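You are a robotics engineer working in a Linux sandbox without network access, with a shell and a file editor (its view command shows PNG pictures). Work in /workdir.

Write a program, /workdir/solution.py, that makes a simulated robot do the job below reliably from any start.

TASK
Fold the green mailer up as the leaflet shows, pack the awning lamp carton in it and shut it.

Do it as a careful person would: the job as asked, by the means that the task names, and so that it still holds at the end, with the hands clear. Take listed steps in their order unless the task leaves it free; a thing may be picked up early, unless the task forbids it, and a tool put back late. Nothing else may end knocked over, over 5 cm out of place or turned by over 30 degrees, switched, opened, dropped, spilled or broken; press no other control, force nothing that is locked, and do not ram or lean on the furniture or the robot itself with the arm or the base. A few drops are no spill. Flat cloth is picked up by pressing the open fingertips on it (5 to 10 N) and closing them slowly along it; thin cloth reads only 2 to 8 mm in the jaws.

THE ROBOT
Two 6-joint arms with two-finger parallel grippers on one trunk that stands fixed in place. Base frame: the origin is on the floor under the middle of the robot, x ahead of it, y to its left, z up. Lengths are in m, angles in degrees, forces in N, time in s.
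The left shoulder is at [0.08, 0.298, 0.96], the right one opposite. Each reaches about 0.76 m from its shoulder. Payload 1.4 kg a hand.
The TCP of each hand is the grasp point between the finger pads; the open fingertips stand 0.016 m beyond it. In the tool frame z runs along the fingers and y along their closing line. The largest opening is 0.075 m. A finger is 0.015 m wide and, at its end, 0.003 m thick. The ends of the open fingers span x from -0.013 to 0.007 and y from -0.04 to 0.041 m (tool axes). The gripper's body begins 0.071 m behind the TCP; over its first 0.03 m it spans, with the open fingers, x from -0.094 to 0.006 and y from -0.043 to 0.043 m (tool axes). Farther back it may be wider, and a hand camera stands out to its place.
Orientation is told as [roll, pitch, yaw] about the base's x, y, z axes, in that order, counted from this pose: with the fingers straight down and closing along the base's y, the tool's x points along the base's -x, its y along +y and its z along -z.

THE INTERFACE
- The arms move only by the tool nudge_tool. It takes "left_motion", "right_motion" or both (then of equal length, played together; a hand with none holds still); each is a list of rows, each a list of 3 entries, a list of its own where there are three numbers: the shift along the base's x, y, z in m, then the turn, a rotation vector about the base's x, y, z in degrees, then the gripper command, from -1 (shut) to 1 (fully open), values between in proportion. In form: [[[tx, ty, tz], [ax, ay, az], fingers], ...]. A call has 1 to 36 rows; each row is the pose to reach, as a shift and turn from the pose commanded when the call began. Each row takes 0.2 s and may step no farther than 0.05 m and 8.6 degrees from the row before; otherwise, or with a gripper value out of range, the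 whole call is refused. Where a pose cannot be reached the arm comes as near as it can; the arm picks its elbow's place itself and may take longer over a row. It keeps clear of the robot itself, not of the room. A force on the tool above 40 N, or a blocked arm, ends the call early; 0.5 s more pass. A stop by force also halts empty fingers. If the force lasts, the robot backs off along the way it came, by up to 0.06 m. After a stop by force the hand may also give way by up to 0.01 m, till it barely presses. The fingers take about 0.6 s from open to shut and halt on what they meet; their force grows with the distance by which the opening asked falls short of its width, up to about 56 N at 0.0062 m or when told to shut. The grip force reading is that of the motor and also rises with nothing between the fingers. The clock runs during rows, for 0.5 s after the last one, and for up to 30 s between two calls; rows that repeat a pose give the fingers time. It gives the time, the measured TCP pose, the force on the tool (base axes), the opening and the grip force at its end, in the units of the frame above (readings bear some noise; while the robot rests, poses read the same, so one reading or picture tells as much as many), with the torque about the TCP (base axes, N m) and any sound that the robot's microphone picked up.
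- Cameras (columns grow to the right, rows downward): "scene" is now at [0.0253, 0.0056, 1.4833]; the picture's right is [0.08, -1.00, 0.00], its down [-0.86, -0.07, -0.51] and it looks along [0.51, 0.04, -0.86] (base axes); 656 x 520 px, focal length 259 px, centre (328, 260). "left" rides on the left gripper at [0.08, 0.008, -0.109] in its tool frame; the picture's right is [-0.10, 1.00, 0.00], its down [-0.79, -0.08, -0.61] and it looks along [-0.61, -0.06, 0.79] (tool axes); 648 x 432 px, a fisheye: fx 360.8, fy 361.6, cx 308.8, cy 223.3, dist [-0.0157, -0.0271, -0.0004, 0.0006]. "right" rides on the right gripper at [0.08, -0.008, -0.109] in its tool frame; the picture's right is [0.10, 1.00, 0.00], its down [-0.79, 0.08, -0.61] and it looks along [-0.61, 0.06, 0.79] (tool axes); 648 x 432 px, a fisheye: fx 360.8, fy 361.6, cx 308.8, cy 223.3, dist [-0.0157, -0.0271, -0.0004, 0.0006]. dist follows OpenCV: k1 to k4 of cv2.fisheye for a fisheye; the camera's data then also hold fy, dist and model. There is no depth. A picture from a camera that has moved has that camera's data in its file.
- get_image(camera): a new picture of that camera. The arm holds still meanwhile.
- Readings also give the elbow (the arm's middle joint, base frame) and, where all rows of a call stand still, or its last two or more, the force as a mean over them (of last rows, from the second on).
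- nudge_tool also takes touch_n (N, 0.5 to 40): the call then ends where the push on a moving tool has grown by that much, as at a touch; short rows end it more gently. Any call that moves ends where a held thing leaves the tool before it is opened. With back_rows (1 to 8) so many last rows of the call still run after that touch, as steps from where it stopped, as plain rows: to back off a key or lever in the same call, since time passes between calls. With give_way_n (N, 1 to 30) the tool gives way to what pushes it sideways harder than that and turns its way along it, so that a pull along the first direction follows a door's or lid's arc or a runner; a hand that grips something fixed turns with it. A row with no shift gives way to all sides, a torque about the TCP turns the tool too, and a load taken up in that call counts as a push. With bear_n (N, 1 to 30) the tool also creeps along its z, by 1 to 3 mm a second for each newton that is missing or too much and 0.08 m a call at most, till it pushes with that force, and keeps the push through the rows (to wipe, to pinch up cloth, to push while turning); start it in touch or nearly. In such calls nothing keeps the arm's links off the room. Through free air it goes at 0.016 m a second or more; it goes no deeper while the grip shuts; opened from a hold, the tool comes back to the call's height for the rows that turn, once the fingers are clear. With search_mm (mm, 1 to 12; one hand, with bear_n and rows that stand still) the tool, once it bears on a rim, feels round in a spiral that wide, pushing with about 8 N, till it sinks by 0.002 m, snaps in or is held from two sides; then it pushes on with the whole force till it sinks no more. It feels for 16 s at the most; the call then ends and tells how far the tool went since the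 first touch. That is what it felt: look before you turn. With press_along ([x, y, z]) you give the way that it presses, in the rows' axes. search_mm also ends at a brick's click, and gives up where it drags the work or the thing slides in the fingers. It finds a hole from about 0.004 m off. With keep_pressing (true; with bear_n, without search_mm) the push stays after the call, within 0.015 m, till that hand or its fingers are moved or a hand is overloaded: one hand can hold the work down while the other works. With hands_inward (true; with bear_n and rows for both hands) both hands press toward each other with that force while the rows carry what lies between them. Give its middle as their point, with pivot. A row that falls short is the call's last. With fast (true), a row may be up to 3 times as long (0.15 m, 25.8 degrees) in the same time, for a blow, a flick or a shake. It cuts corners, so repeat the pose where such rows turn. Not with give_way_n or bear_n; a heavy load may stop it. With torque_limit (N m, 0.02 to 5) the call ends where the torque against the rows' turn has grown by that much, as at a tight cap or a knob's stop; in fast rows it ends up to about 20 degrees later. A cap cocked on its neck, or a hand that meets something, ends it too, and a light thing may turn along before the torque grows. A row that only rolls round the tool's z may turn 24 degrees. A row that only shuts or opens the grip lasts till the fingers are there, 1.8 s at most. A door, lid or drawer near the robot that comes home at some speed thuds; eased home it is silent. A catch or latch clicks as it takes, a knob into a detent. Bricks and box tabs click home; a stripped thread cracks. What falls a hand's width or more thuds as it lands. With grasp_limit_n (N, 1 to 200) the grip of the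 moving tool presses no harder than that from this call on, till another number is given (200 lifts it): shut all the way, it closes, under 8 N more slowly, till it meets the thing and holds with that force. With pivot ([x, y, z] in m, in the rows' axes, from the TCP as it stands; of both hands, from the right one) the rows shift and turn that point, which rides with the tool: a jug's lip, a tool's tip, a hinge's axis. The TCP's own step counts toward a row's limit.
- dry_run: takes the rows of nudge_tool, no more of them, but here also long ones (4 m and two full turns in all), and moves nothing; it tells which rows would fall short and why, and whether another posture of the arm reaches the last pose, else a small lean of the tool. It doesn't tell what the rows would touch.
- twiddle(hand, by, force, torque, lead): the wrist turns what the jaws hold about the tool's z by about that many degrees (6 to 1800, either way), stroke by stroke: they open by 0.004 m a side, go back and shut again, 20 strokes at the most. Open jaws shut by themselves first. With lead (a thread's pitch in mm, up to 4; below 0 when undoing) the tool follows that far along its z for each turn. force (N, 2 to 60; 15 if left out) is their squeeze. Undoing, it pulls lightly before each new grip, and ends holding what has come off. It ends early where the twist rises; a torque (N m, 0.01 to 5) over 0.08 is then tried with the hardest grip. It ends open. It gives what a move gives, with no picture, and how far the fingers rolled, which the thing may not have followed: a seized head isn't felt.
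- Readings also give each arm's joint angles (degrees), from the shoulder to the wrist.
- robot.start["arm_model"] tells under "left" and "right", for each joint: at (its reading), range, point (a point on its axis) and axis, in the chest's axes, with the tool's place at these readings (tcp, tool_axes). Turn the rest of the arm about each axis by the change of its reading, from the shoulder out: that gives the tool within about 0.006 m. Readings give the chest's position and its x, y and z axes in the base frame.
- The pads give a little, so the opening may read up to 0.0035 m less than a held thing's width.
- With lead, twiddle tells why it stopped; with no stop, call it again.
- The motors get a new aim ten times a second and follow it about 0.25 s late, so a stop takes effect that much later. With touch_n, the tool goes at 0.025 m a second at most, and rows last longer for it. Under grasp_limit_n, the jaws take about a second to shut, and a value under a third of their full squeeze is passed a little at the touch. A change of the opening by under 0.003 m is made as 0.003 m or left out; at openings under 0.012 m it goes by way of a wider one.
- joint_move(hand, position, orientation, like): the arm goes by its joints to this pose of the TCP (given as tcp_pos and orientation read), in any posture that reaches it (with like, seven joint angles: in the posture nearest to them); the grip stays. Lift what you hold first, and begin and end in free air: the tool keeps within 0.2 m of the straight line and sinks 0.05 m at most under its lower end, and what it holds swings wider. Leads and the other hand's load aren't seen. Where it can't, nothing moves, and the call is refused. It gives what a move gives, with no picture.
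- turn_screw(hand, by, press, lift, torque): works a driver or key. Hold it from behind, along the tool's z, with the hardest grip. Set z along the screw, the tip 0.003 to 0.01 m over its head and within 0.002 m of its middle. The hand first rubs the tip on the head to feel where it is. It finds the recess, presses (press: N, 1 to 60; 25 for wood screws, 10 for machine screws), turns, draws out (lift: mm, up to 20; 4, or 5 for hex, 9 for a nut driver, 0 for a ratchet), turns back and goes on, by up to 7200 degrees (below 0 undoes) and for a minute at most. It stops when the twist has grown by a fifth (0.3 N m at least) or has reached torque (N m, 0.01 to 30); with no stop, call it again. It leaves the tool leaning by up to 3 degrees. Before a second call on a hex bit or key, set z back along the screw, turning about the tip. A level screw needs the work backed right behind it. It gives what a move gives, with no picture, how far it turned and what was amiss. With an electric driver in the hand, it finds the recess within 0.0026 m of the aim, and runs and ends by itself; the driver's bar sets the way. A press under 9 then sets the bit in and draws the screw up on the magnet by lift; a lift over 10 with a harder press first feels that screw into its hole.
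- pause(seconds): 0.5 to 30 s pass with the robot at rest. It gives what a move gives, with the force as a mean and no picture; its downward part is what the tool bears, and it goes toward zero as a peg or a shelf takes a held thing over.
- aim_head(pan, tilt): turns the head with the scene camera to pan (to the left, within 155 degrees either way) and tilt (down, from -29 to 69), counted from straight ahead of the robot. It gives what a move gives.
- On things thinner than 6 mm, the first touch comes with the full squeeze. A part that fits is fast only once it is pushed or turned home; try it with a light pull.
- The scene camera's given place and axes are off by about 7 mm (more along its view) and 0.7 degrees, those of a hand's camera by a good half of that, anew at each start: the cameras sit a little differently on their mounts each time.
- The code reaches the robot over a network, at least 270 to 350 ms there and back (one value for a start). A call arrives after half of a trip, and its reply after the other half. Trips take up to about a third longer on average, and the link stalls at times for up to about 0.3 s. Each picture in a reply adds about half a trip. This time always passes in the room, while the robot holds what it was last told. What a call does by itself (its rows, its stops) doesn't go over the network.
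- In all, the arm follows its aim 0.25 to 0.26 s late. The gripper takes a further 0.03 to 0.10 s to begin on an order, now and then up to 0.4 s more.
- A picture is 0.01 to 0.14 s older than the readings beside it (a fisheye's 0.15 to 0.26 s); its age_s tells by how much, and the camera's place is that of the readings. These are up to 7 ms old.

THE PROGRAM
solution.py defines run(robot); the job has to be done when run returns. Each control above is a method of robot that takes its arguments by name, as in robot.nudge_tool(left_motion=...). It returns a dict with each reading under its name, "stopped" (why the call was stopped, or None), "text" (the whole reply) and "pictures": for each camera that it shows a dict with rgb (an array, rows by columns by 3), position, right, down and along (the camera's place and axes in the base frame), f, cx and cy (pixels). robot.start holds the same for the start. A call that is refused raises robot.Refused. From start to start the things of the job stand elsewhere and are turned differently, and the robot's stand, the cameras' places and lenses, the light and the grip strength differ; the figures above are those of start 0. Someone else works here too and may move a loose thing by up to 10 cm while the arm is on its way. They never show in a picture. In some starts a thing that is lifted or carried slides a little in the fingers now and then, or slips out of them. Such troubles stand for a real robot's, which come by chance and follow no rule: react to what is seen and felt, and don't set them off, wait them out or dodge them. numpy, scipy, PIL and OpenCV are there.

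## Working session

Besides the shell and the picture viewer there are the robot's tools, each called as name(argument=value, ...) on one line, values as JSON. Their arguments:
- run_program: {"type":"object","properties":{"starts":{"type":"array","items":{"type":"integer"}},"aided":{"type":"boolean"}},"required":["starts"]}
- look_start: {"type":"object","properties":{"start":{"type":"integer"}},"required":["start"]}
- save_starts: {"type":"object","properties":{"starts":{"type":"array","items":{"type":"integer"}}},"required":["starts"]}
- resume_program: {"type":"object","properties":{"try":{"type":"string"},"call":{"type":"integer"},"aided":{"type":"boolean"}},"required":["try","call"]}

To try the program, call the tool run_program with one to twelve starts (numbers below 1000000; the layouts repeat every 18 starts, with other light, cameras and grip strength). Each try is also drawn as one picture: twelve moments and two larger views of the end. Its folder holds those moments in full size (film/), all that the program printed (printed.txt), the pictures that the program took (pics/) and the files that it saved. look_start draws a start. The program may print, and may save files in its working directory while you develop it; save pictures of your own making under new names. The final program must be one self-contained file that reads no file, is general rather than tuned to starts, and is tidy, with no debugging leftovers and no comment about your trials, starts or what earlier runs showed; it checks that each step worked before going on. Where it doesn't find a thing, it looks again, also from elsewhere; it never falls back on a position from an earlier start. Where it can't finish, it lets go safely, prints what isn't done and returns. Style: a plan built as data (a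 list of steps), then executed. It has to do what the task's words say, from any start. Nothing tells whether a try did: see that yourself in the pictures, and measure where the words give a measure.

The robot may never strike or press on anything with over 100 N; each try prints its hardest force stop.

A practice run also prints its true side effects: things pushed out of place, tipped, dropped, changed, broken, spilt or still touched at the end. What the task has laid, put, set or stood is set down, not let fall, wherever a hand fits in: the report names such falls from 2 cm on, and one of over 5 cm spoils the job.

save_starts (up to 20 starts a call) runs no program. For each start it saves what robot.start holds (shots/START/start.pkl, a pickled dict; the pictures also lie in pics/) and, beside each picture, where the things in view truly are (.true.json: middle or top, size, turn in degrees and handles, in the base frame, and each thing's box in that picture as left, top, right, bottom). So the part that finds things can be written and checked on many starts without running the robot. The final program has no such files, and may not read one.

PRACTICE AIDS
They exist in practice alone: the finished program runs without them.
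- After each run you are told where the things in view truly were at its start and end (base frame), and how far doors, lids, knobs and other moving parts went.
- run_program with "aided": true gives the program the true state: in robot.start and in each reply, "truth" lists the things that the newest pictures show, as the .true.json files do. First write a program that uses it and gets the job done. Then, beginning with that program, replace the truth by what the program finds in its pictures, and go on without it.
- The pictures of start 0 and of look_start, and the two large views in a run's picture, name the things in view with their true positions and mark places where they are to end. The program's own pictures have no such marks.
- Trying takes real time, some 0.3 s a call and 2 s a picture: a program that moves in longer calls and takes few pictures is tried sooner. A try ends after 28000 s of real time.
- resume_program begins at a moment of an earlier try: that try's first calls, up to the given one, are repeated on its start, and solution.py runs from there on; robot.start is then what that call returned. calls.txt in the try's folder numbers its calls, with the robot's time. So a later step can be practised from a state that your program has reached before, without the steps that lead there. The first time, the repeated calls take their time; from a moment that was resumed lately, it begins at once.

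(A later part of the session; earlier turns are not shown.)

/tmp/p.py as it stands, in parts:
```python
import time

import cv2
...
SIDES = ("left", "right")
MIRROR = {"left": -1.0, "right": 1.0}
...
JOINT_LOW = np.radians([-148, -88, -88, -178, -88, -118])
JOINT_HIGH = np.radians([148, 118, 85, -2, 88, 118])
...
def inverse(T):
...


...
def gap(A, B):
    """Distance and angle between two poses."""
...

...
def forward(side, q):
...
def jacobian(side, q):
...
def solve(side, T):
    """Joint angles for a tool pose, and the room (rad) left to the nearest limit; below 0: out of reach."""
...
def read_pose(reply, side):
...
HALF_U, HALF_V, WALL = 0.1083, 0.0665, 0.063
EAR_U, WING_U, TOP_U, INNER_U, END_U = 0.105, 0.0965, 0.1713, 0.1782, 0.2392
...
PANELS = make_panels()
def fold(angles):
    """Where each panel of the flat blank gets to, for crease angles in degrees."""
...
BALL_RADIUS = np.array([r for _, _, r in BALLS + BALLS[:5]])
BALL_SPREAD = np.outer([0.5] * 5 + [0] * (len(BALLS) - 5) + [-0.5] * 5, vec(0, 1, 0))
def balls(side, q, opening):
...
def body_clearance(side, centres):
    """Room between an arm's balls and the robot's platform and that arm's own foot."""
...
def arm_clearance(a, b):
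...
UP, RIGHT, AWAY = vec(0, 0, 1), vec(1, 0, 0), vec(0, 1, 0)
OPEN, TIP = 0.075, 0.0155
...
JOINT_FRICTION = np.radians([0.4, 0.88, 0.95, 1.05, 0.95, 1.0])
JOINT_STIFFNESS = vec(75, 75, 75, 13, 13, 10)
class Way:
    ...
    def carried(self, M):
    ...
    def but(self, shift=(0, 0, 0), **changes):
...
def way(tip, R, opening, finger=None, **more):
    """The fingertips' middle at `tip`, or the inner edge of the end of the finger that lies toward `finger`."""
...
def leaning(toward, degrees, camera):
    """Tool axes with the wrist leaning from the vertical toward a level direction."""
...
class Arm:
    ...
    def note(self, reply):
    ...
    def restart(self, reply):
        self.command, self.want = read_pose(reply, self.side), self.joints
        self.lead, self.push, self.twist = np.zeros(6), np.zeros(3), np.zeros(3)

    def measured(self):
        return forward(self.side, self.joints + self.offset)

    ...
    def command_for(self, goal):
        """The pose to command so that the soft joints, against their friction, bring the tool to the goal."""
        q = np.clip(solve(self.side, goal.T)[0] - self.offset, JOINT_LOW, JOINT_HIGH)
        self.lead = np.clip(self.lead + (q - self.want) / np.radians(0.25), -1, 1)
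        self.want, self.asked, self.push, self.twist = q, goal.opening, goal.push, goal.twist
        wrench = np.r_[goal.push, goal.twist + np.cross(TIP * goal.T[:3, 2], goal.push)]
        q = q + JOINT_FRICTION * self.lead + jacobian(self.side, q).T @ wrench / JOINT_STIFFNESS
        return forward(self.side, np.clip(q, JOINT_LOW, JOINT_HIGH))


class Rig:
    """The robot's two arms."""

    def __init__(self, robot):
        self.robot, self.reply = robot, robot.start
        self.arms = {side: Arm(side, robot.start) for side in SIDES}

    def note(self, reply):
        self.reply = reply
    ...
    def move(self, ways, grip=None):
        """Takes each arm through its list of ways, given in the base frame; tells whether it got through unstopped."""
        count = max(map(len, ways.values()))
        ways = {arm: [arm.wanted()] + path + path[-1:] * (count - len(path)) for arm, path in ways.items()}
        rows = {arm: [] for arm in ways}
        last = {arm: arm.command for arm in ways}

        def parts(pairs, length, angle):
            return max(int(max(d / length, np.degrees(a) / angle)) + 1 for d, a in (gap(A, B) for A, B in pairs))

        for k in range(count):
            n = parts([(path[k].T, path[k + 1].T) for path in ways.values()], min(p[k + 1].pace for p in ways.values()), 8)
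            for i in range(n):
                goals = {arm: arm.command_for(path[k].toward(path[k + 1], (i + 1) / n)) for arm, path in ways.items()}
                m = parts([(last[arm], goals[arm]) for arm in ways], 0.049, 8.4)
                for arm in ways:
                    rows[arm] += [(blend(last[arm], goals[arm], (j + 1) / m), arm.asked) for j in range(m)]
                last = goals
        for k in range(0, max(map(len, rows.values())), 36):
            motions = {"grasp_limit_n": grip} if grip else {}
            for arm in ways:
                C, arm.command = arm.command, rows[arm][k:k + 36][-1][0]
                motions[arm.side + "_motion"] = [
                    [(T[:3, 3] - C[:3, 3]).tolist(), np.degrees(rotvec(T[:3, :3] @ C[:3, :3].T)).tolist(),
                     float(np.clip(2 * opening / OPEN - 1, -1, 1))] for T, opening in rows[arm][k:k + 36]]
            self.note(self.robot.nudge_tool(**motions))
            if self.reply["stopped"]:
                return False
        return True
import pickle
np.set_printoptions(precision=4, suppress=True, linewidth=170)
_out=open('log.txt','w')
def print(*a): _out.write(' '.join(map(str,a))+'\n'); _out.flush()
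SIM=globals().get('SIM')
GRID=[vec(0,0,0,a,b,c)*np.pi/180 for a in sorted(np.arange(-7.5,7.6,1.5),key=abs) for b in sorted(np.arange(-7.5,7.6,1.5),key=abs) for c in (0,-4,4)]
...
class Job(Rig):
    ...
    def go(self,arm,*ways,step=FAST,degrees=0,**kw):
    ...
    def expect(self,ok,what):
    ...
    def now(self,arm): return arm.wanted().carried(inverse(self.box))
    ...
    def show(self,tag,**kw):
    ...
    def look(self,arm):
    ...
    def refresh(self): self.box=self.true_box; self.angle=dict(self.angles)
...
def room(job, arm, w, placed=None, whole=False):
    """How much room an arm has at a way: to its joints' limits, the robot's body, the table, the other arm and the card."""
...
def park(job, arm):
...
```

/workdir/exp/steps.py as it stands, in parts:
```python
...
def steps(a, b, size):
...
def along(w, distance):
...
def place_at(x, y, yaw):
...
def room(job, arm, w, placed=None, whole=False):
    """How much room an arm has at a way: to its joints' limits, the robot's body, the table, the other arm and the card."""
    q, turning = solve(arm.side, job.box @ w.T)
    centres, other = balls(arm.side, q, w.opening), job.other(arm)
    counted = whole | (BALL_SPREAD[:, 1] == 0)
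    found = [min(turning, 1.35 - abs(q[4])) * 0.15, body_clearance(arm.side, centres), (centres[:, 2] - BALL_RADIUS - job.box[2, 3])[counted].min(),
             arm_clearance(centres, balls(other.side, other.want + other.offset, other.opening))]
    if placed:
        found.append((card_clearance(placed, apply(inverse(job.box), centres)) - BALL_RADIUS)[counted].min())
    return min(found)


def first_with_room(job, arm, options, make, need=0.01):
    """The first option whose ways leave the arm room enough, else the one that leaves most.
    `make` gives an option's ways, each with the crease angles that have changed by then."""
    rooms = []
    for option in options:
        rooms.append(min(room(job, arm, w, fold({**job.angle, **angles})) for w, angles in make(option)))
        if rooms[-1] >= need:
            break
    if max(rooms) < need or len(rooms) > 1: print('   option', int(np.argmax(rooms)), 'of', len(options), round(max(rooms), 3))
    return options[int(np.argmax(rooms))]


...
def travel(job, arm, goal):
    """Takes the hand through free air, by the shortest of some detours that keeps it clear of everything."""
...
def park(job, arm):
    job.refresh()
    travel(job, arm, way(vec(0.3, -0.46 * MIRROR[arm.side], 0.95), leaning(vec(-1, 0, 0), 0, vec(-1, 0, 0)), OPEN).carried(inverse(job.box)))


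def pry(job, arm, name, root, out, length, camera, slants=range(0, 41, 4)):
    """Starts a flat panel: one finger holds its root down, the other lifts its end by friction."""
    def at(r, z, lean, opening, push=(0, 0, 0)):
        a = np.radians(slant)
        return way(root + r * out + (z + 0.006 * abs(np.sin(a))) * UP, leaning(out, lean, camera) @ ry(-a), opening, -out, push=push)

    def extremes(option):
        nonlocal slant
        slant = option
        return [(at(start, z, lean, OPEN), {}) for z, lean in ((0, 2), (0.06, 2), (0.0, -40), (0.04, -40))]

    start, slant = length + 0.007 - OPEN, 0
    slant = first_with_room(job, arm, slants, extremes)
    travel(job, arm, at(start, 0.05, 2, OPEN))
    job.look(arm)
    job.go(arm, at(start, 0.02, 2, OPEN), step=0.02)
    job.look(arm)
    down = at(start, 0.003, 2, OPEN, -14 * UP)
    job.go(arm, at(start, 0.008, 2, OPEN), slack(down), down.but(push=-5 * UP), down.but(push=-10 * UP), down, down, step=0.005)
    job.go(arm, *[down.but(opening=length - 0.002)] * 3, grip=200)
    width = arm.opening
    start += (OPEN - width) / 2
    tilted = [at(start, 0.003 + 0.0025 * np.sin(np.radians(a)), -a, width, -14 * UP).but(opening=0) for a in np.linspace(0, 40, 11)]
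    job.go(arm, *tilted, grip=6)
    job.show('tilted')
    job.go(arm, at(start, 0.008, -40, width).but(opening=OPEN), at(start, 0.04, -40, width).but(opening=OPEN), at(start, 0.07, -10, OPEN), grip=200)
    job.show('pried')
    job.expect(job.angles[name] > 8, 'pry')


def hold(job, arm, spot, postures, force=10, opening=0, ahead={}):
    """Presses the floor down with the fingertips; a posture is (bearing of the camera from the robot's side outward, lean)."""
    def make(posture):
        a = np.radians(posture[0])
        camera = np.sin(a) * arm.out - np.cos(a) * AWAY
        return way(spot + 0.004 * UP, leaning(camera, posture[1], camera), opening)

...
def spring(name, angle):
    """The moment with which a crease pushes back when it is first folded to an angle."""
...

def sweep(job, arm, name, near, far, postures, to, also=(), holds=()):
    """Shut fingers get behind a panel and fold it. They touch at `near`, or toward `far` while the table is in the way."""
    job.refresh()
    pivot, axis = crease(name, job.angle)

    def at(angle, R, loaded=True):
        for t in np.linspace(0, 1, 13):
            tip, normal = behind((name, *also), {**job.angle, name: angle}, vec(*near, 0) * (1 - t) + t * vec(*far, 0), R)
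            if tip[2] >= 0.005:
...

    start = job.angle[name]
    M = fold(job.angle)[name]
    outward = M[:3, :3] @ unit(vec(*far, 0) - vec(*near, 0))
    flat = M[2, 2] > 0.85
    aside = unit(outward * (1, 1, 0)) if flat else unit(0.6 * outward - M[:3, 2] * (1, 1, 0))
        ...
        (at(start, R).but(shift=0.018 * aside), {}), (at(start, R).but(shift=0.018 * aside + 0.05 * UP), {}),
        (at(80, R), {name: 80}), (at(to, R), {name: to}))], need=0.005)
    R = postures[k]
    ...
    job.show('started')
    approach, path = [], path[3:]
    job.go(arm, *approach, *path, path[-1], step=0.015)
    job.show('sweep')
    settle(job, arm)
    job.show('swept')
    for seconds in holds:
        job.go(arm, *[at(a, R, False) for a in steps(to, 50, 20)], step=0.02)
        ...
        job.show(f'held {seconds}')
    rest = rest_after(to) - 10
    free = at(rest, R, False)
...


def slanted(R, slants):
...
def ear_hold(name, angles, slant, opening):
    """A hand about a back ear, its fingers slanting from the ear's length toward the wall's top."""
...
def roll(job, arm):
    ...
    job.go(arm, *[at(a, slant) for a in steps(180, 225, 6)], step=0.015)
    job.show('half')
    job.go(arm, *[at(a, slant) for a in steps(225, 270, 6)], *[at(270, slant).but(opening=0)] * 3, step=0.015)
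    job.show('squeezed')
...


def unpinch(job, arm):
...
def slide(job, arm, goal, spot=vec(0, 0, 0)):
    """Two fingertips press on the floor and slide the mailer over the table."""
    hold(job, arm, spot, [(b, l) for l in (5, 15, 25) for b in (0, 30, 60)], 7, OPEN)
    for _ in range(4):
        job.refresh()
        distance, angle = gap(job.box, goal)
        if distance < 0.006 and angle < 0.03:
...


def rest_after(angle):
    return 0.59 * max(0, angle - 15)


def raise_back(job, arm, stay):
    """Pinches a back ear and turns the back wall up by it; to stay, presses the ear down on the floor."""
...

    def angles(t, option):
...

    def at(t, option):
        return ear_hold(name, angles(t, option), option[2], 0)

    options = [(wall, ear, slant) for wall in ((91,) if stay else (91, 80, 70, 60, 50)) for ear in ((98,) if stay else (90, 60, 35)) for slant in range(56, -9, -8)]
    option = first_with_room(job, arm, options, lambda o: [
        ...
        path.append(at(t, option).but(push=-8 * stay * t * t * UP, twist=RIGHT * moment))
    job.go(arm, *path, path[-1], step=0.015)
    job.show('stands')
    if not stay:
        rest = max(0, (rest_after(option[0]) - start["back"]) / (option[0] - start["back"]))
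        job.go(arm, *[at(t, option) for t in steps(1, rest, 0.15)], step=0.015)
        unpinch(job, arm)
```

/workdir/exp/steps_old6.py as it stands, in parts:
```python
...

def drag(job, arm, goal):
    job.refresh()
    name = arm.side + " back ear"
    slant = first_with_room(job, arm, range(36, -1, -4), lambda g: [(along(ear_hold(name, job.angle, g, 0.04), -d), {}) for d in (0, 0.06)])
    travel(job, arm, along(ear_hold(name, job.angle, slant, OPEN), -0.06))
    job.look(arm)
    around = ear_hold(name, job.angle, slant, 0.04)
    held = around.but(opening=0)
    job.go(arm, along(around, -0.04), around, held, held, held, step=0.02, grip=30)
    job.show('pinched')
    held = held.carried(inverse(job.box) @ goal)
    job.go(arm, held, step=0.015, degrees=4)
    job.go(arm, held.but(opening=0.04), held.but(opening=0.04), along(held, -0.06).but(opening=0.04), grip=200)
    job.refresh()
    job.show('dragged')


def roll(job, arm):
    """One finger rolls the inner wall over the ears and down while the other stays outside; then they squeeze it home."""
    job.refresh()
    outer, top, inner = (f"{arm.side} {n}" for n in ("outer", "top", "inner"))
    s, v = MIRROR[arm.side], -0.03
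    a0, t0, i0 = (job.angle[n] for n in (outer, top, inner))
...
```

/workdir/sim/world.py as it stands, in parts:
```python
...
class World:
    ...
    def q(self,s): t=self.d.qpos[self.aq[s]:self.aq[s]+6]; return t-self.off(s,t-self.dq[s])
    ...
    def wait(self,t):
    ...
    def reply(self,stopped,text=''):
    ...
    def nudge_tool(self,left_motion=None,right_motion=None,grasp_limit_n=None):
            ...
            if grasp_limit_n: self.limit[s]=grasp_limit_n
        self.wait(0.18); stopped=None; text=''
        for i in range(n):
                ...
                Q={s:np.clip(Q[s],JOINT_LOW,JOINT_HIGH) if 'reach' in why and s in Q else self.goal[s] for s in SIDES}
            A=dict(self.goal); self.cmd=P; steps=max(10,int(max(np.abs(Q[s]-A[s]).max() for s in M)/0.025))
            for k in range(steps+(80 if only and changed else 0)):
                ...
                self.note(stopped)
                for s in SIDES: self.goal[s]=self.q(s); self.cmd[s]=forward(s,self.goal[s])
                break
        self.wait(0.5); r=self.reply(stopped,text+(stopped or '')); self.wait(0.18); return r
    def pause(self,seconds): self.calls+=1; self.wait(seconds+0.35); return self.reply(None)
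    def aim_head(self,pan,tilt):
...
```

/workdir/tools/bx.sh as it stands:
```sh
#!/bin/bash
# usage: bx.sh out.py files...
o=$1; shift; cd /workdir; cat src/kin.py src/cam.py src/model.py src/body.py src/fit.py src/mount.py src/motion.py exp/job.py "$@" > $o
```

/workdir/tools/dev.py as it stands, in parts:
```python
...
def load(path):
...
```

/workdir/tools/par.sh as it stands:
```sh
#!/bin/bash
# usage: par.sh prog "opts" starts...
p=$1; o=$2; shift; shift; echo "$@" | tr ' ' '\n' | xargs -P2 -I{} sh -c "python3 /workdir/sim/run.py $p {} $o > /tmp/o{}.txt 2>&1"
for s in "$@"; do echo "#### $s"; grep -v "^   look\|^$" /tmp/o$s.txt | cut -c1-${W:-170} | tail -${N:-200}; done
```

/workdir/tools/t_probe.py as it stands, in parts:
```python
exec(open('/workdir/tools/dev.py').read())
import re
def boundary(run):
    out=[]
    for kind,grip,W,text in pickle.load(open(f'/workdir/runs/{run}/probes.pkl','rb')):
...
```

View /workdir/out/top.png

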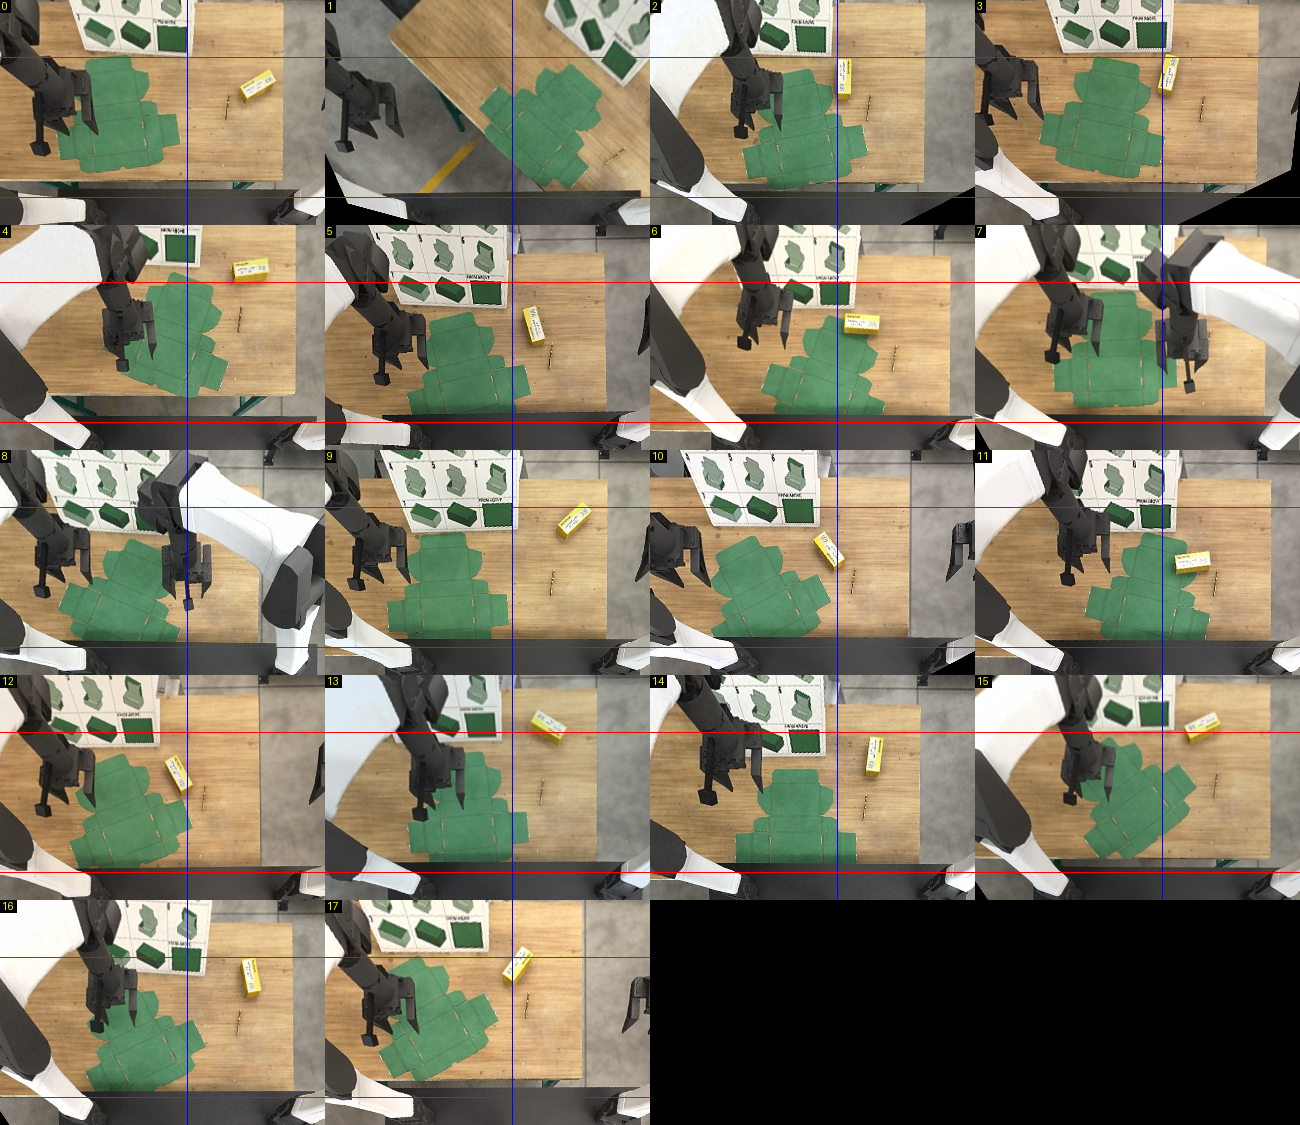

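```bash
cd /workdir; sed -n '35,52p' runs/018_start3/calls.txt | cut -c1-220; python3 - <<'E'
import sys; sys.path.insert(0,'/workdir/tools')
from dev import *
L=pickle.load(open('runs/018_start3/log.pkl','rb'))['log']
for e in L:
    r=e['r']
    if 'left_opening' in r and 30<=e['call']<=70:
        T=read_pose(r,'left'); W=forward('left',e['want']['left']); print(e['call'],r['time_s'],((T-W)[:3,3]*1e3).round(0),np.degrees(solve('left',T)[0]-e['want']['left']).round(1))
print([e['r']['text'] for e in L if e['call']==37][0])
E
```

```text
35 64.5 s nudge_tool
36 64.8 s get_image
37 69.6 s nudge_tool
38 69.9 s get_image
39 74.0 s nudge_tool
40 74.3 s get_image
41 79.3 s nudge_tool
42 79.6 s get_image
43 81.3 s nudge_tool
44 81.6 s get_image
45 84.6 s nudge_tool
46 84.9 s get_image
47 92.3 s nudge_tool
48 92.7 s get_image
49 96.8 s nudge_tool
50 97.1 s get_image
51 103.1 s nudge_tool
52 103.4 s get_image
30 53.2 [-2. -5. -3.] [-0.2  0.1 -0.4  1.1  1.7 -1.7]
31 55.6 [-2.  6. -2.] [ 0.1  0.4  0.3 -0.3 -2.  -0.3]
33 60.2 [-2.  1. -2.] [0.2 0.4 0.1 0.2 0.  0.4]
35 64.5 [-2.  1. -2.] [ 0.2  0.3 -0.   0.2  0.   0.4]
37 69.6 [ 4. 10.  9.] [ 3.7 -1.8 -1.6  3.3  0.1  7.7]
39 74.0 [-5. 10. 14.] [ 2.5 -4.  -1.3  6.7  0.4  7.2]
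41 79.3 [ 3. 11.  8.] [ 2.  -1.1 -1.5  2.9 -0.3  6.3]
43 81.3 [ 1. 15.  0.] [ 2.1  0.3 -1.4  2.2 -1.6  6.4]
45 84.6 [ 8. 11. 16.] [ 2.8 -0.9 -3.1  2.7 -0.5  6.8]
47 92.3 [ 2.  7. 22.] [ 1.7 -3.  -3.4  7.7 -0.7  5.2]
49 96.8 [  2. -11.  23.] [-2.9 -7.1  0.3  5.3  0.2 -0. ]
51 103.1 [ -7. -10.  20.] [-3.  -4.5 -1.5  6.2 -0.4 -0.3]
53 105.1 [-26.  -8.  12.] [-3.9 -3.8  0.3  6.8 -0.3 -1.2]
55 108.6 [  5. -10.  24.] [-3.  -2.7 -3.4  3.6 -0.7 -0.2]
57 113.6 [ -1. -10.  25.] [-1.6 -4.3  0.6  3.3 -0.1  1.2]
59 118.2 [ -4. -14.  21.] [-2.3 -4.5  2.   2.4  0.   0.5]
61 122.0 [ -3. -17.  23.] [-2.8 -3.9 -0.2  3.5  1.1 -0.6]
64 125.8 [ 4. -8. 22.] [-1.9 -3.2 -1.4  3.2  0.   1.1]
66 128.2 [ -8. -12.  25.] [-1.1 -5.1  2.8  3.2  0.1  2. ]
68 135.3 [ -4. -11.  18.] [-2.4 -2.2 -1.9  4.9 -0.1  1.1]
70 138.7 [-2. -9. 20.] [-2.2 -2.1 -2.7  5.6 -0.4  1.2]
time_s: 69.6
left_tcp_pos: [0.2321, 0.1865, 0.8178]
left_orientation: [-5.3, 0.2, 85.1]
left_wrist_force: [2.3, -0.5, -1.0]
left_moment: [0.02, -0.04, 0.01]
left_opening: 0.0
left_gripper_force: 36.5
left_joint angles: [22.9, -9.7, 0.0, 153.8, 30.8, 91.5, 107.9]
left_elbow: [0.0371, 0.3101, 1.22]
left hand out of reach, approached as far as the arm can: row 17 (row 17: the arm would meet the robot's body; short by 0.01 m and 4.0 degrees)
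right_tcp_pos: [0.3964, 0.0707, 0.758]
right_orientation: [1.7, -25.6, 91.1]
right_wrist_force: [-0.5, -1.9, 15.1]
right_moment: [-0.04, -0.04, -0.06]
right_opening: 0.0
right_gripper_force: 36.4
right_joint angles: [44.7, 54.6, 0.0, 76.3, 32.0, 70.5, -43.8]
right_elbow: [0.227, -0.1341, 1.113]
left joints allow a turn about the tool's z of: [210.0, 0.0]
chest position: [-0.0001, 0.0001, 0.96]
chest axes: [[1.0, 0.0, 0.0002], [0.0, 1.0, 0.0001], [-0.0002, -0.0001, 1.0]]
head pan, tilt: [25.8, 52.1]
```

```bash
cd /workdir; python3 - <<'E'
s=open('src/motion.py').read()
s=s.replace('''    def measured(self):''','''    def catch_up(self):
        """Infers what the arm is commanded to, after the robot has cut a motion short."""
        self.command, self.want = forward(self.side, self.joints + JOINT_FRICTION * self.lead), self.joints

    def measured(self):''')
s=s.replace('''            self.note(self.robot.nudge_tool(**motions))
            if self.reply["stopped"]:
                return False
''','''            self.note(self.robot.nudge_tool(**motions))
            if self.reply["stopped"]:
                return False
            for arm in ways:
                short = re.search(arm.side + r" hand out of reach.*", self.reply["text"])
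                if short and re.search(rf"\\b{len(motions[arm.side + '_motion'])}\\b", short[0].split("(")[0]):
                    arm.catch_up()
                    return False
''')
open('src/motion.py','w').write(s)
s=open('src/kin.py').read(); s=s.replace("import time\n","import re\nimport time\n"); open('src/kin.py','w').write(s)
s=open('sim/world.py').read()
old=s[s.index("            if why:\n"):s.index("            A=dict(self.goal)")]
s=s.replace(old,'''            if why:
                short.append(i+1); reason=why
                Q={s:np.clip(Q[s],JOINT_LOW,JOINT_HIGH) if 'reach' in why and s in Q else self.goal[s] for s in SIDES}; P={s:forward(s,Q[s]) if s in M else P[s] for s in SIDES}
''')
s=s.replace("self.wait(0.18); stopped=None; text=''","self.wait(0.18); stopped=None; text=''; short=[]")
s=s.replace("        self.wait(0.5); r=self.reply(stopped,","        if short: text=''.join(f\"{s} hand out of reach, approached as far as the arm can: rows {', '.join(map(str,short))} ({reason})\\n\" for s in M)\n        self.wait(0.5); r=self.reply(stopped,")
open('sim/world.py','w').write(s)
s=open('exp/steps.py').read()
a=s.index("    q, turning = solve(arm.side, job.box @ w.T)\n    centres, other"); b=s.index("    if placed:\n        found.append")
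s=s[:a]+'''    q, turning = solve(arm.side, job.box @ w.T)
    read, other = q - arm.offset, job.other(arm)
    centres, as_read = balls(arm.side, q, w.opening), balls(arm.side, read, w.opening)
    counted = whole | (BALL_SPREAD[:, 1] == 0)
    found = [0.15 * min(turning, (read - JOINT_LOW).min(), (JOINT_HIGH - read).min(), 1.35 - abs(q[4])), body_clearance(arm.side, as_read),
             (centres[:, 2] - BALL_RADIUS - job.box[2, 3])[counted].min(), arm_clearance(as_read, balls(other.side, other.want, other.opening))]
'''+s[b:]
s=s.replace("def sweep(job, arm, name, near, far, postures, to, also=(), holds=()):","def sweep(job, arm, name, near, far, postures, to, also=(), wait=0):")
a=s.index("    for seconds in holds:"); b=s.index("    rest = rest_after(to) - 10")
s=s[:a]+"    if wait:\n        job.note(job.robot.pause(seconds=wait))\n"+s[b:]
s=s.replace("    job.show('sweep')\n","").replace("        job.show('half')\n","")
s=s.replace("def raise_back(job, arm, stay):","def raise_back(job, arm, stay, wait=0):")
s=s.replace("    if not stay:\n        rest = max(","    if not stay:\n        if wait:\n            job.note(job.robot.pause(seconds=wait))\n        rest = max(")
s=s.replace("(rest_after(option[0]) - start","(rest_after(option[0]) * (1 + wait / 240) - start")
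s+='''

def drag(job, arm, goal):
    """Pinches an upright back ear and draws the flat blank to a place by it."""
    job.refresh()
    if gap(job.box, goal)[0] < 0.015 and gap(job.box, goal)[1] < 0.06:
        return
    name, moved = arm.side + " back ear", inverse(job.box) @ goal
    slant = first_with_room(job, arm, (0, -8, 8, -16, -24), lambda g: [(along(ear_hold(name, job.angle, g, 0.04), -d).carried(M), {}) for d in (0, 0.06) for M in (np.eye(4), moved)])
    around = ear_hold(name, job.angle, slant, 0.036)
    travel(job, arm, along(around, -0.06))
    job.look(arm)
    held = around.but(opening=0)
    job.go(arm, along(around, -0.04), around, held, held, held, step=0.02, grip=200)
    job.expect(0.0005 < arm.opening < 0.006, 'pinch')
    for _ in range(2):
        job.refresh()
        job.go(arm, job.now(arm).carried(inverse(job.box) @ goal), step=0.015)
        job.show('dragged')
    job.refresh()
    unpinch(job, arm)
'''
a=s.index("    for _ in range(4):\n        job.refresh()\n        distance"); b=s.index("def rest_after")
s=s[:a]+'''    for _ in range(3):
        job.refresh()
        shift = job.box[:3, :3].T @ (goal - job.box)[:3, 3]
        if np.linalg.norm(shift) < 0.007:
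            break
        job.go(arm, job.now(arm).but(shift=shift), step=0.008)
        job.show('slid')
    job.refresh()


'''+s[b:]
s=s.replace("""    hold(job, arm, spot, [(b, l) for l in (5, 15, 25) for b in (0, 30, 60)], 7, OPEN)
""","""    job.refresh()
    hold(job, arm, spot, [(b, l) for l in (5, 15, 25) for b in (0, 30, 60)], 7, OPEN)
""")
s=s.replace('''    def make(posture):
        a = np.radians(posture[0])''','''    job.refresh()

    def make(posture):
        a = np.radians(posture[0])''')
s=s.replace('''    """Starts a flat panel: one finger holds its root down, the other lifts its end by friction."""
''','''    """Starts a flat panel: one finger holds its root down, the other lifts its end by friction."""
    job.refresh()

''')
open('exp/steps.py','w').write(s)
E
grep -rh "out of reach" runs/*/log.txt | cut -c1-200 | awk '!s[substr($0,20,70)]++' | head -8
cat > exp/m3.py <<'E'
def plan(job):
    s=job.memo.setdefault('side','left' if job.box[1,3]>0 else 'right'); L=job.arms[s]; R=job.other(L); o=L.out; m=MIRROR[s]; t=R.side
    W=(SIM and SIM.P.get('W')) or (0.40,0.17,-88); W=(W[0],-m*W[1],W[2] if m<0 else -180-W[2])
    x1=job.memo.setdefault('x1',min(W[0],job.box[0,3]-0.005))
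    across=[(b,l) for l in (25,35,45) for b in (90,70,50,30)]
    def flap(a): g=MIRROR[a.side]; return (sweep,a,a.side+' outer',(g*0.158,-0.03),(g*0.238,-0.03),slanted(leaning(a.out,40,-AWAY),range(8,41,4)),92,(a.side+' top',a.side+' inner'))
    def front_ear(a): g=MIRROR[a.side]; return (sweep,a,a.side+' front ear',(g*0.148,-0.1),(g*0.166,-0.1),[leaning(a.out,l,c) for l in (25,15,5) for c in (a.out,a.out-AWAY)],168)
    def back_ear(a): g=MIRROR[a.side]; return (sweep,a,a.side+' back ear',(g*0.147,0.105),(g*0.1665,0.105),slanted(leaning(a.out,45,-AWAY),range(20,41,4)),168)
    def pry_flap(a): return (pry,a,a.side+' inner',a.out*INNER_U,a.out,0.061,-AWAY,range(12,41,4))
    return [(park,R),
      (pry,L,s+' back ear',o*EAR_U+0.093*AWAY,o,0.0624,-AWAY),
      (hold,R,-0.05*o-0.015*AWAY,across),
      (sweep,L,s+' back ear',(m*0.147,0.093),(m*0.1665,0.093),slanted(leaning(o,40,-AWAY),range(0,41,4)),170),
      (let_go,R),(drag,L,place_at(x1,*W[1:])),
      (hold,R,-0.05*o-0.015*AWAY,across),
      (raise_back,L,False),(raise_back,L,False,30),(let_go,R),(park,R),
      (slide,L,place_at(*W)),(let_go,L),                                                   #11 12
      (hold,L,0.07*o+0.03*AWAY,[(b,l) for l in (40,30) for b in (90,60)],10,0.05),
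      (pry,R,'front',-0.045*o-HALF_V*AWAY,-AWAY,0.0629,-o,(0,10,20)),                      #14
      (sweep,R,'front',(-m*0.04,-0.109),(-m*0.04,-0.1285),[R_ for l in (30,25,20,15,10,5) for R_ in slanted(leaning(-AWAY,l,-o),(0,15))],145,(),30),
      front_ear(R),back_ear(R),pry_flap(R),flap(R),(let_go,L),(park,L),                    #16..21
      (hold,R,-0.05*o+0.0*AWAY,across),                                                    #22
      front_ear(L),back_ear(L),pry_flap(L),flap(L),                                        #23..26
      (raise_back,L,True),(let_go,R),(roll,R),                                             #27..29
      (unpinch,L),(park,L),(hold,R,-0.04*o+0.0*AWAY,across),(roll,L),(park,L),(let_go,R),(park,R)]
def main(job):
    P=plan(job); a,b=(SIM and SIM.P.get('range')) or globals().get('RANGE',(0,99))
    for k,(f,*args) in list(enumerate(P))[a:b]:
        print('==',k,f.__name__,args[0].side,args[1] if len(args)>1 and isinstance(args[1],str) else ''); f(job,*args)
E
tools/bx.sh /tmp/p.py exp/steps.py exp/m3.py; tools/par.sh /tmp/p.py film=0 13
```

```text
TEXT ['right hand out of reach, approached as far as the arm can: row 16 (row 16: the arm would meet the other arm; short by 0.01 m and 1.0 degrees)']
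TEXT ['left hand out of reach, approached as far as the arm can: row 1 (row 1: the arm would meet the other arm; short by 0.042 m and 4.0 degrees)']
TEXT ['right hand out of reach, approached as far as the arm can: row 4 (row 4: the arm would meet the other arm; short by 0.003 m and 0.0 degrees)']
TEXT ['right hand out of reach, approached as far as the arm can: row 5 (row 5: the arm would meet the other arm; short by 0.013 m and 1.0 degrees)']
TEXT ['right hand out of reach, approached as far as the arm can: row 22 (row 22: joint 6 at its end (1 is at the shoulder); short by 0.003 m and 8.0 degrees)']
TEXT ["right hand out of reach, approached as far as the arm can: row 3 (row 3: the arm would meet the robot's body; short by 0.028 m and 4.0 degrees)"]
TEXT ["right hand out of reach, approached as far as the arm can: row 1 (row 1: the arm would meet the robot's body; short by 0.023 m and 2.0 degrees)"]
TEXT ['right hand out of reach, approached as far as the arm can: row 2 (row 2: joint 6 at its end (1 is at the shoulder); short by 0.011 m and 1.0 degrees)']
#### 13
== 0 park right 
== 1 pry left left back ear
[8] tilted 14s @307,183,-85 l[-129,93,23]w58 LBE=41
[9] pried 16s @307,180,-85 l[-147,93,77]w75 LBE=15
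== 2 hold right 
[12] holds 25s @307,180,-85 l[-147,93,77]w75 r[51,-16,6]w0 
== 3 sweep left left back ear
[15] started 33s @307,180,-85 l[-148,94,18]w0 r[51,-16,6]w0 LBE=34
[16] swept 38s @307,180,-85 l[-67,94,13]w0 r[50,-16,6]w0 LBE=168
[17] left 40s @307,180,-85 l[-142,93,133]w0 r[50,-16,6]w0 LBE=89
== 4 let_go right 
== 5 drag left 
== 6 hold right 
[21] holds 48s @307,180,-85 l[-142,93,133]w0 r[50,-16,6]w0 
== 7 raise_back left 
   option 68 of 135 0.015
   stroke (70, 60, 16)
[24] pinched 55s @307,180,-85 l[-106,94,34]w2 r[50,-16,6]w0 
[25] stands 59s @307,180,-85 l[-121,51,38]w2 r[50,-16,6]w0 back=68 LBE=60
[27] let go 64s @307,180,-85 l[-147,61,109]w30 r[50,-16,6]w0 back=24 lid=-4 LBE=76
== 8 raise_back left 
   option 11 of 135 0.008
   stroke (91, 60, 40)
[30] pinched 69s @307,180,-85 l[-113,76,42]w2 r[50,-16,6]w0 
   TEXT 31 left hand out of reach, approached as far as the arm can: rows 11, 12 (left: the arm would meet the robot's body)
[31] FAILED stopped 72s @308,180,-85 l[-122,41,30]w2 r[50,-16,6]w0 back=82 LBE=60
sim 73 real 6 {'k': 1.32, 'mu_f': 0.96, 'mu_c': 0.57, 'sett': 0.57}
```

```bash
cd /workdir; python3 - <<'E'
s=open('src/motion.py').read()
a=s.index("            for arm in ways:\n                short = re.search"); b=s.index("        return True")
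s=s[:a]+'''            if "out of reach" in self.reply["text"]:
                for arm in ways:
                    arm.catch_up()
                return False
'''+s[b:]
a=s.index("        wrench = np.r_[goal.push")
b=s.index("class Rig")
s=s[:a]+'''        self.aim = np.clip(q + JOINT_FRICTION * self.lead + self.strain(q, goal), JOINT_LOW, JOINT_HIGH)
        return forward(self.side, self.aim)

    def strain(self, q, goal):
        """How far the joints yield under the push of a way."""
        wrench = np.r_[goal.push, goal.twist + np.cross(TIP * goal.T[:3, 2], goal.push)]
        return jacobian(self.side, q).T @ wrench / JOINT_STIFFNESS if wrench.any() else 0.0


'''+s[b:]
s=s.replace("        self.command, self.want = read_pose(reply, self.side), self.joints\n","        self.command, self.want, self.aim = read_pose(reply, self.side), self.joints, self.joints\n")
s=s.replace("        self.command, self.want = forward(self.side, self.joints + JOINT_FRICTION * self.lead), self.joints\n","""        self.want, self.push, self.twist = self.joints, np.zeros(3), np.zeros(3)
        self.aim = self.joints + JOINT_FRICTION * self.lead
        self.command = forward(self.side, self.aim)
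""")
open('src/motion.py','w').write(s)
s=open('src/kin.py').read(); s=s.replace("import re\n",""); open('src/kin.py','w').write(s)
s=open('sim/world.py').read()
s=s.replace("""                for s in SIDES: self.goal[s]=self.q(s); self.cmd[s]=forward(s,self.goal[s])
                break
""","""                for s in SIDES: self.goal[s]=self.q(s); self.cmd[s]=forward(s,self.goal[s])
                break
            if short: break
""")
open('sim/world.py','w').write(s)
s=open('exp/steps.py').read()
s=s.replace("read, other = q - arm.offset, job.other(arm)","read, other = q - arm.offset + arm.strain(q, w.carried(job.box)), job.other(arm)").replace("balls(other.side, other.want, other.opening))]","balls(other.side, other.aim, other.opening))]")
s=s.replace("need=0.005)","need=0.012)").replace("def first_with_room(job, arm, options, make, need=0.01)","def first_with_room(job, arm, options, make, need=0.012)")
s=s.replace("""    def at(t, option):
        return ear_hold(name, angles(t, option), option[2], 0)
""","""    def at(t, option, loaded=True):
        moment = spring("back", angles(t, option)["back"]) * min(1, 3 * t)
        return ear_hold(name, angles(t, option), option[2], 0).but(push=-8 * loaded * stay * t * t * UP, twist=loaded * RIGHT * moment)
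""")
a=s.index("    path = []\n    for t in np.linspace(0, 1, 11)[1:]:\n        moment"); b=s.index("    job.go(arm, *path, path[-1], step=0.015)\n    job.show('stands')")
s=s[:a]+"    path = [at(t, option) for t in steps(0, 1, 0.1)]\n"+s[b:]
s=s.replace("*[at(t, option) for t in steps(1, rest, 0.15)]","*[at(t, option, False) for t in steps(1, rest, 0.15)]")
s=s.replace("for wall in ((91,) if stay else (91, 80, 70, 60, 50))","for wall in ((91,) if stay else (91, 84, 77, 70, 60, 50))")
open('exp/steps.py','w').write(s)
E
tools/bx.sh /tmp/p.py exp/steps.py exp/m3.py; tools/par.sh /tmp/p.py film=0 13 | tail -n +15
```

```text
[21] holds 48s @307,180,-85 l[-142,93,133]w0 r[50,-16,6]w0 
== 7 raise_back left 
   option 95 of 162 0.015
   stroke (70, 60, 16)
[24] pinched 55s @307,180,-85 l[-106,94,34]w2 r[50,-16,6]w0 
[25] stands 59s @307,180,-85 l[-121,51,38]w2 r[50,-16,6]w0 back=68 LBE=60
[27] let go 64s @307,180,-85 l[-147,61,109]w30 r[50,-16,6]w0 back=24 lid=-4 LBE=76
== 8 raise_back left 
   option 38 of 162 0.022
   stroke (84, 60, 40)
[30] pinched 69s @307,180,-85 l[-113,76,42]w2 r[50,-16,6]w0 
[31] stands 72s @308,180,-85 l[-122,41,30]w2 r[50,-16,6]w0 back=82 LBE=60
[34] let go 108s @308,180,-86 l[-141,56,115]w30 r[48,-16,6]w0 back=33 LBE=76
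== 9 let_go right 
== 10 park right 
== 11 slide left 
[39] holds 121s @308,180,-86 l[0,-1,4]w75 
[40] slid 124s @340,177,-85 l[0,6,5]w75 
[41] slid 126s @400,167,-83 l[2,13,4]w75 
== 12 let_go left 
== 13 hold left 
   option 1 of 4 0.013
[45] holds 136s @415,165,-82 l[-69,31,7]w50 LBE=59
== 14 pry right front
   option 2 of 3 -0.107
   TEXT 50 stopped in row 9 (right hand): force 13 N, lag 0.082
[50] FAILED stopped 147s @415,165,-82 l[-69,31,7]w50 r[46,-99,4]w75 
sim 147 real 15 {'k': 1.32, 'mu_f': 0.96, 'mu_c': 0.57, 'sett': 0.57}
```

```bash
cd /workdir; cat > tools/dry.py <<'E'
"""planning-only evaluation of steps"""
import pickle,os
os.chdir('/tmp'); import builtins
G={'SIM':None}; exec(compile(open('/tmp/p.py').read(),'/tmp/p.py','exec'),G); globals().update({k:v for k,v in G.items() if k!='print'})
START=pickle.load(open('/workdir/shots/13/start.pkl','rb'))
class Dry(Job):
    def __init__(self,W,angles={}):
        class Rb: start=START; pause=lambda *a,**k: None
        Rig.__init__(self,Rb()); self.box=self.true_box=place_at(*W); self.angles={**{n:0.0 for n in PANELS if n!='floor'},**angles}; self.angle=dict(self.angles); self.memo={}; self.rooms=[]
        for a in self.arms.values(): park(self,a)
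    def go(self,arm,*ways,**k): arm.command=arm.command_for(ways[-1].carried(self.box)); arm.joints=arm.want; arm.opening=max(ways[-1].opening,0.003)
    def look(self,arm): pass
    def show(self,*a,**k): pass
    def expect(self,*a): pass
    def note(self,r): pass
NEED=[0.012]
def fwr(job,arm,options,make,need=0):
    rooms=[]
    for o in options:
        rooms.append(min(room(job,arm,w,fold({**job.angle,**a})) for w,a in make(o)))
        if rooms[-1]>=NEED[0]: break
    job.rooms.append((round(max(rooms)*1000),int(np.argmax(rooms)))); return options[int(np.argmax(rooms))]
G['first_with_room']=fwr; G['travel']=lambda job,arm,goal: job.go(arm,goal); G['print']=lambda *a:None; G['settle']=lambda *a,**k:None
def trial(job,f,*args,need=0.012):
    NEED[0]=need; job.rooms=[]; f(job,*args); return job.rooms[0] if job.rooms else None
E
cat > /tmp/t1.py <<'E'
exec(open('/workdir/tools/dry.py').read())
for W in [(.39,.12,-90),(.39,.2,-90),(.41,.12,-90),(.41,.2,-90),(.40,.16,-75),(.40,.16,-105)]:
  print(W)
  for s in SIDES:
    for cam in (-1,1):
      row=[]
      for u in (-.07,-.04,.04,.07):
        J=Dry(W,{'back':45}); A=J.arms[s]
        a=trial(J,pry,A,'front',u*RIGHT-HALF_V*AWAY,-AWAY,0.0629,cam*RIGHT,(0,10,20),need=.02)
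        J.angles['front']=16; leans=(35,30,25,20,15,10,5)
        b=trial(J,sweep,A,'front',(u,-0.109),(u,-0.1285),[leaning(-AWAY,l,cam*RIGHT) for l in leans],145)
        row.append(f'u{u:5} pry{a[0]:4} sw{b[0]:4}@{leans[b[1]]:2}')
      print('  ',s[0],'cam',cam,' | '.join(row))
E
python3 /tmp/t1.py
```

```text
(0.39, 0.12, -90)
   l cam -1 u-0.07 pry  22 sw  16@15 | u-0.04 pry  21 sw  15@15 | u 0.04 pry  33 sw  15@15 | u 0.07 pry  33 sw  15@15
   l cam 1 u-0.07 pry  21 sw  16@ 5 | u-0.04 pry  13 sw  -6@ 5 | u 0.04 pry -26 sw -49@ 5 | u 0.07 pry -38 sw -61@ 5
   r cam -1 u-0.07 pry-126 sw-109@ 5 | u-0.04 pry -98 sw-106@ 5 | u 0.04 pry -74 sw -94@ 5 | u 0.07 pry -67 sw -88@ 5
   r cam 1 u-0.07 pry-122 sw -55@35 | u-0.04 pry -94 sw  -7@30 | u 0.04 pry  -1 sw  15@15 | u 0.07 pry  16 sw  15@15
(0.39, 0.2, -90)
   l cam -1 u-0.07 pry  21 sw  23@10 | u-0.04 pry  22 sw  16@15 | u 0.04 pry  21 sw  15@15 | u 0.07 pry  32 sw  15@15
   l cam 1 u-0.07 pry  22 sw  30@ 5 | u-0.04 pry  22 sw  30@ 5 | u 0.04 pry  13 sw  -6@ 5 | u 0.07 pry  -3 sw -24@ 5
   r cam -1 u-0.07 pry-212 sw-117@ 5 | u-0.04 pry-178 sw-114@ 5 | u 0.04 pry -98 sw-106@ 5 | u 0.07 pry -83 sw-102@ 5
   r cam 1 u-0.07 pry-204 sw-155@35 | u-0.04 pry-172 sw-116@35 | u 0.04 pry -94 sw  -7@30 | u 0.07 pry -69 sw  10@15
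(0.41, 0.12, -90)
   l cam -1 u-0.07 pry  19 sw  22@25 | u-0.04 pry  20 sw  21@25 | u 0.04 pry  22 sw  21@25 | u 0.07 pry  20 sw  21@25
   l cam 1 u-0.07 pry  12 sw  15@15 | u-0.04 pry  11 sw   2@ 5 | u 0.04 pry -20 sw -41@ 5 | u 0.07 pry -32 sw -52@ 5
   r cam -1 u-0.07 pry-144 sw-103@ 5 | u-0.04 pry-116 sw-100@ 5 | u 0.04 pry -68 sw -87@ 5 | u 0.07 pry -61 sw -81@ 5
   r cam 1 u-0.07 pry-140 sw -62@35 | u-0.04 pry-113 sw   1@35 | u 0.04 pry -49 sw  21@25 | u 0.07 pry  -7 sw  21@25
(0.41, 0.2, -90)
   l cam -1 u-0.07 pry  12 sw  28@15 | u-0.04 pry  14 sw  13@25 | u 0.04 pry  20 sw  21@25 | u 0.07 pry  22 sw  21@25
   l cam 1 u-0.07 pry  14 sw  31@10 | u-0.04 pry  14 sw  31@10 | u 0.04 pry  11 sw   2@ 5 | u 0.07 pry   2 sw -16@ 5
   r cam -1 u-0.07 pry-230 sw-115@10 | u-0.04 pry-196 sw-109@ 5 | u 0.04 pry-116 sw-100@ 5 | u 0.07 pry -89 sw -95@ 5
   r cam 1 u-0.07 pry-223 sw-162@35 | u-0.04 pry-190 sw-123@35 | u 0.04 pry-113 sw   1@35 | u 0.07 pry -87 sw  22@25
(0.4, 0.16, -75)
   l cam -1 u-0.07 pry  27 sw  18@10 | u-0.04 pry  23 sw  17@15 | u 0.04 pry  29 sw  15@25 | u 0.07 pry  23 sw  13@30
   l cam 1 u-0.07 pry  -6 sw -33@ 5 | u-0.04 pry -23 sw -51@ 5 | u 0.04 pry -56 sw -83@ 5 | u 0.07 pry -66 sw -91@ 5
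   r cam -1 u-0.07 pry-186 sw -67@ 5 | u-0.04 pry-162 sw -61@ 5 | u 0.04 pry-106 sw -42@ 5 | u 0.07 pry -89 sw -33@ 5
   r cam 1 u-0.07 pry-187 sw -39@35 | u-0.04 pry-163 sw -15@30 | u 0.04 pry-109 sw  15@20 | u 0.07 pry -93 sw  13@30
(0.4, 0.16, -105)
   l cam -1 u-0.07 pry   7 sw  26@15 | u-0.04 pry   6 sw  14@20 | u 0.04 pry  10 sw  13@ 5 | u 0.07 pry  12 sw   5@ 5
   l cam 1 u-0.07 pry   5 sw  20@20 | u-0.04 pry   6 sw  29@15 | u 0.04 pry   6 sw  19@15 | u 0.07 pry   5 sw  17@10
   r cam -1 u-0.07 pry-159 sw-151@ 5 | u-0.04 pry-133 sw-150@ 5 | u 0.04 pry-128 sw-148@ 5 | u 0.07 pry-126 sw-147@ 5
   r cam 1 u-0.07 pry-147 sw-187@25 | u-0.04 pry-112 sw-146@25 | u 0.04 pry  13 sw -45@25 | u 0.07 pry  54 sw  19@10
```

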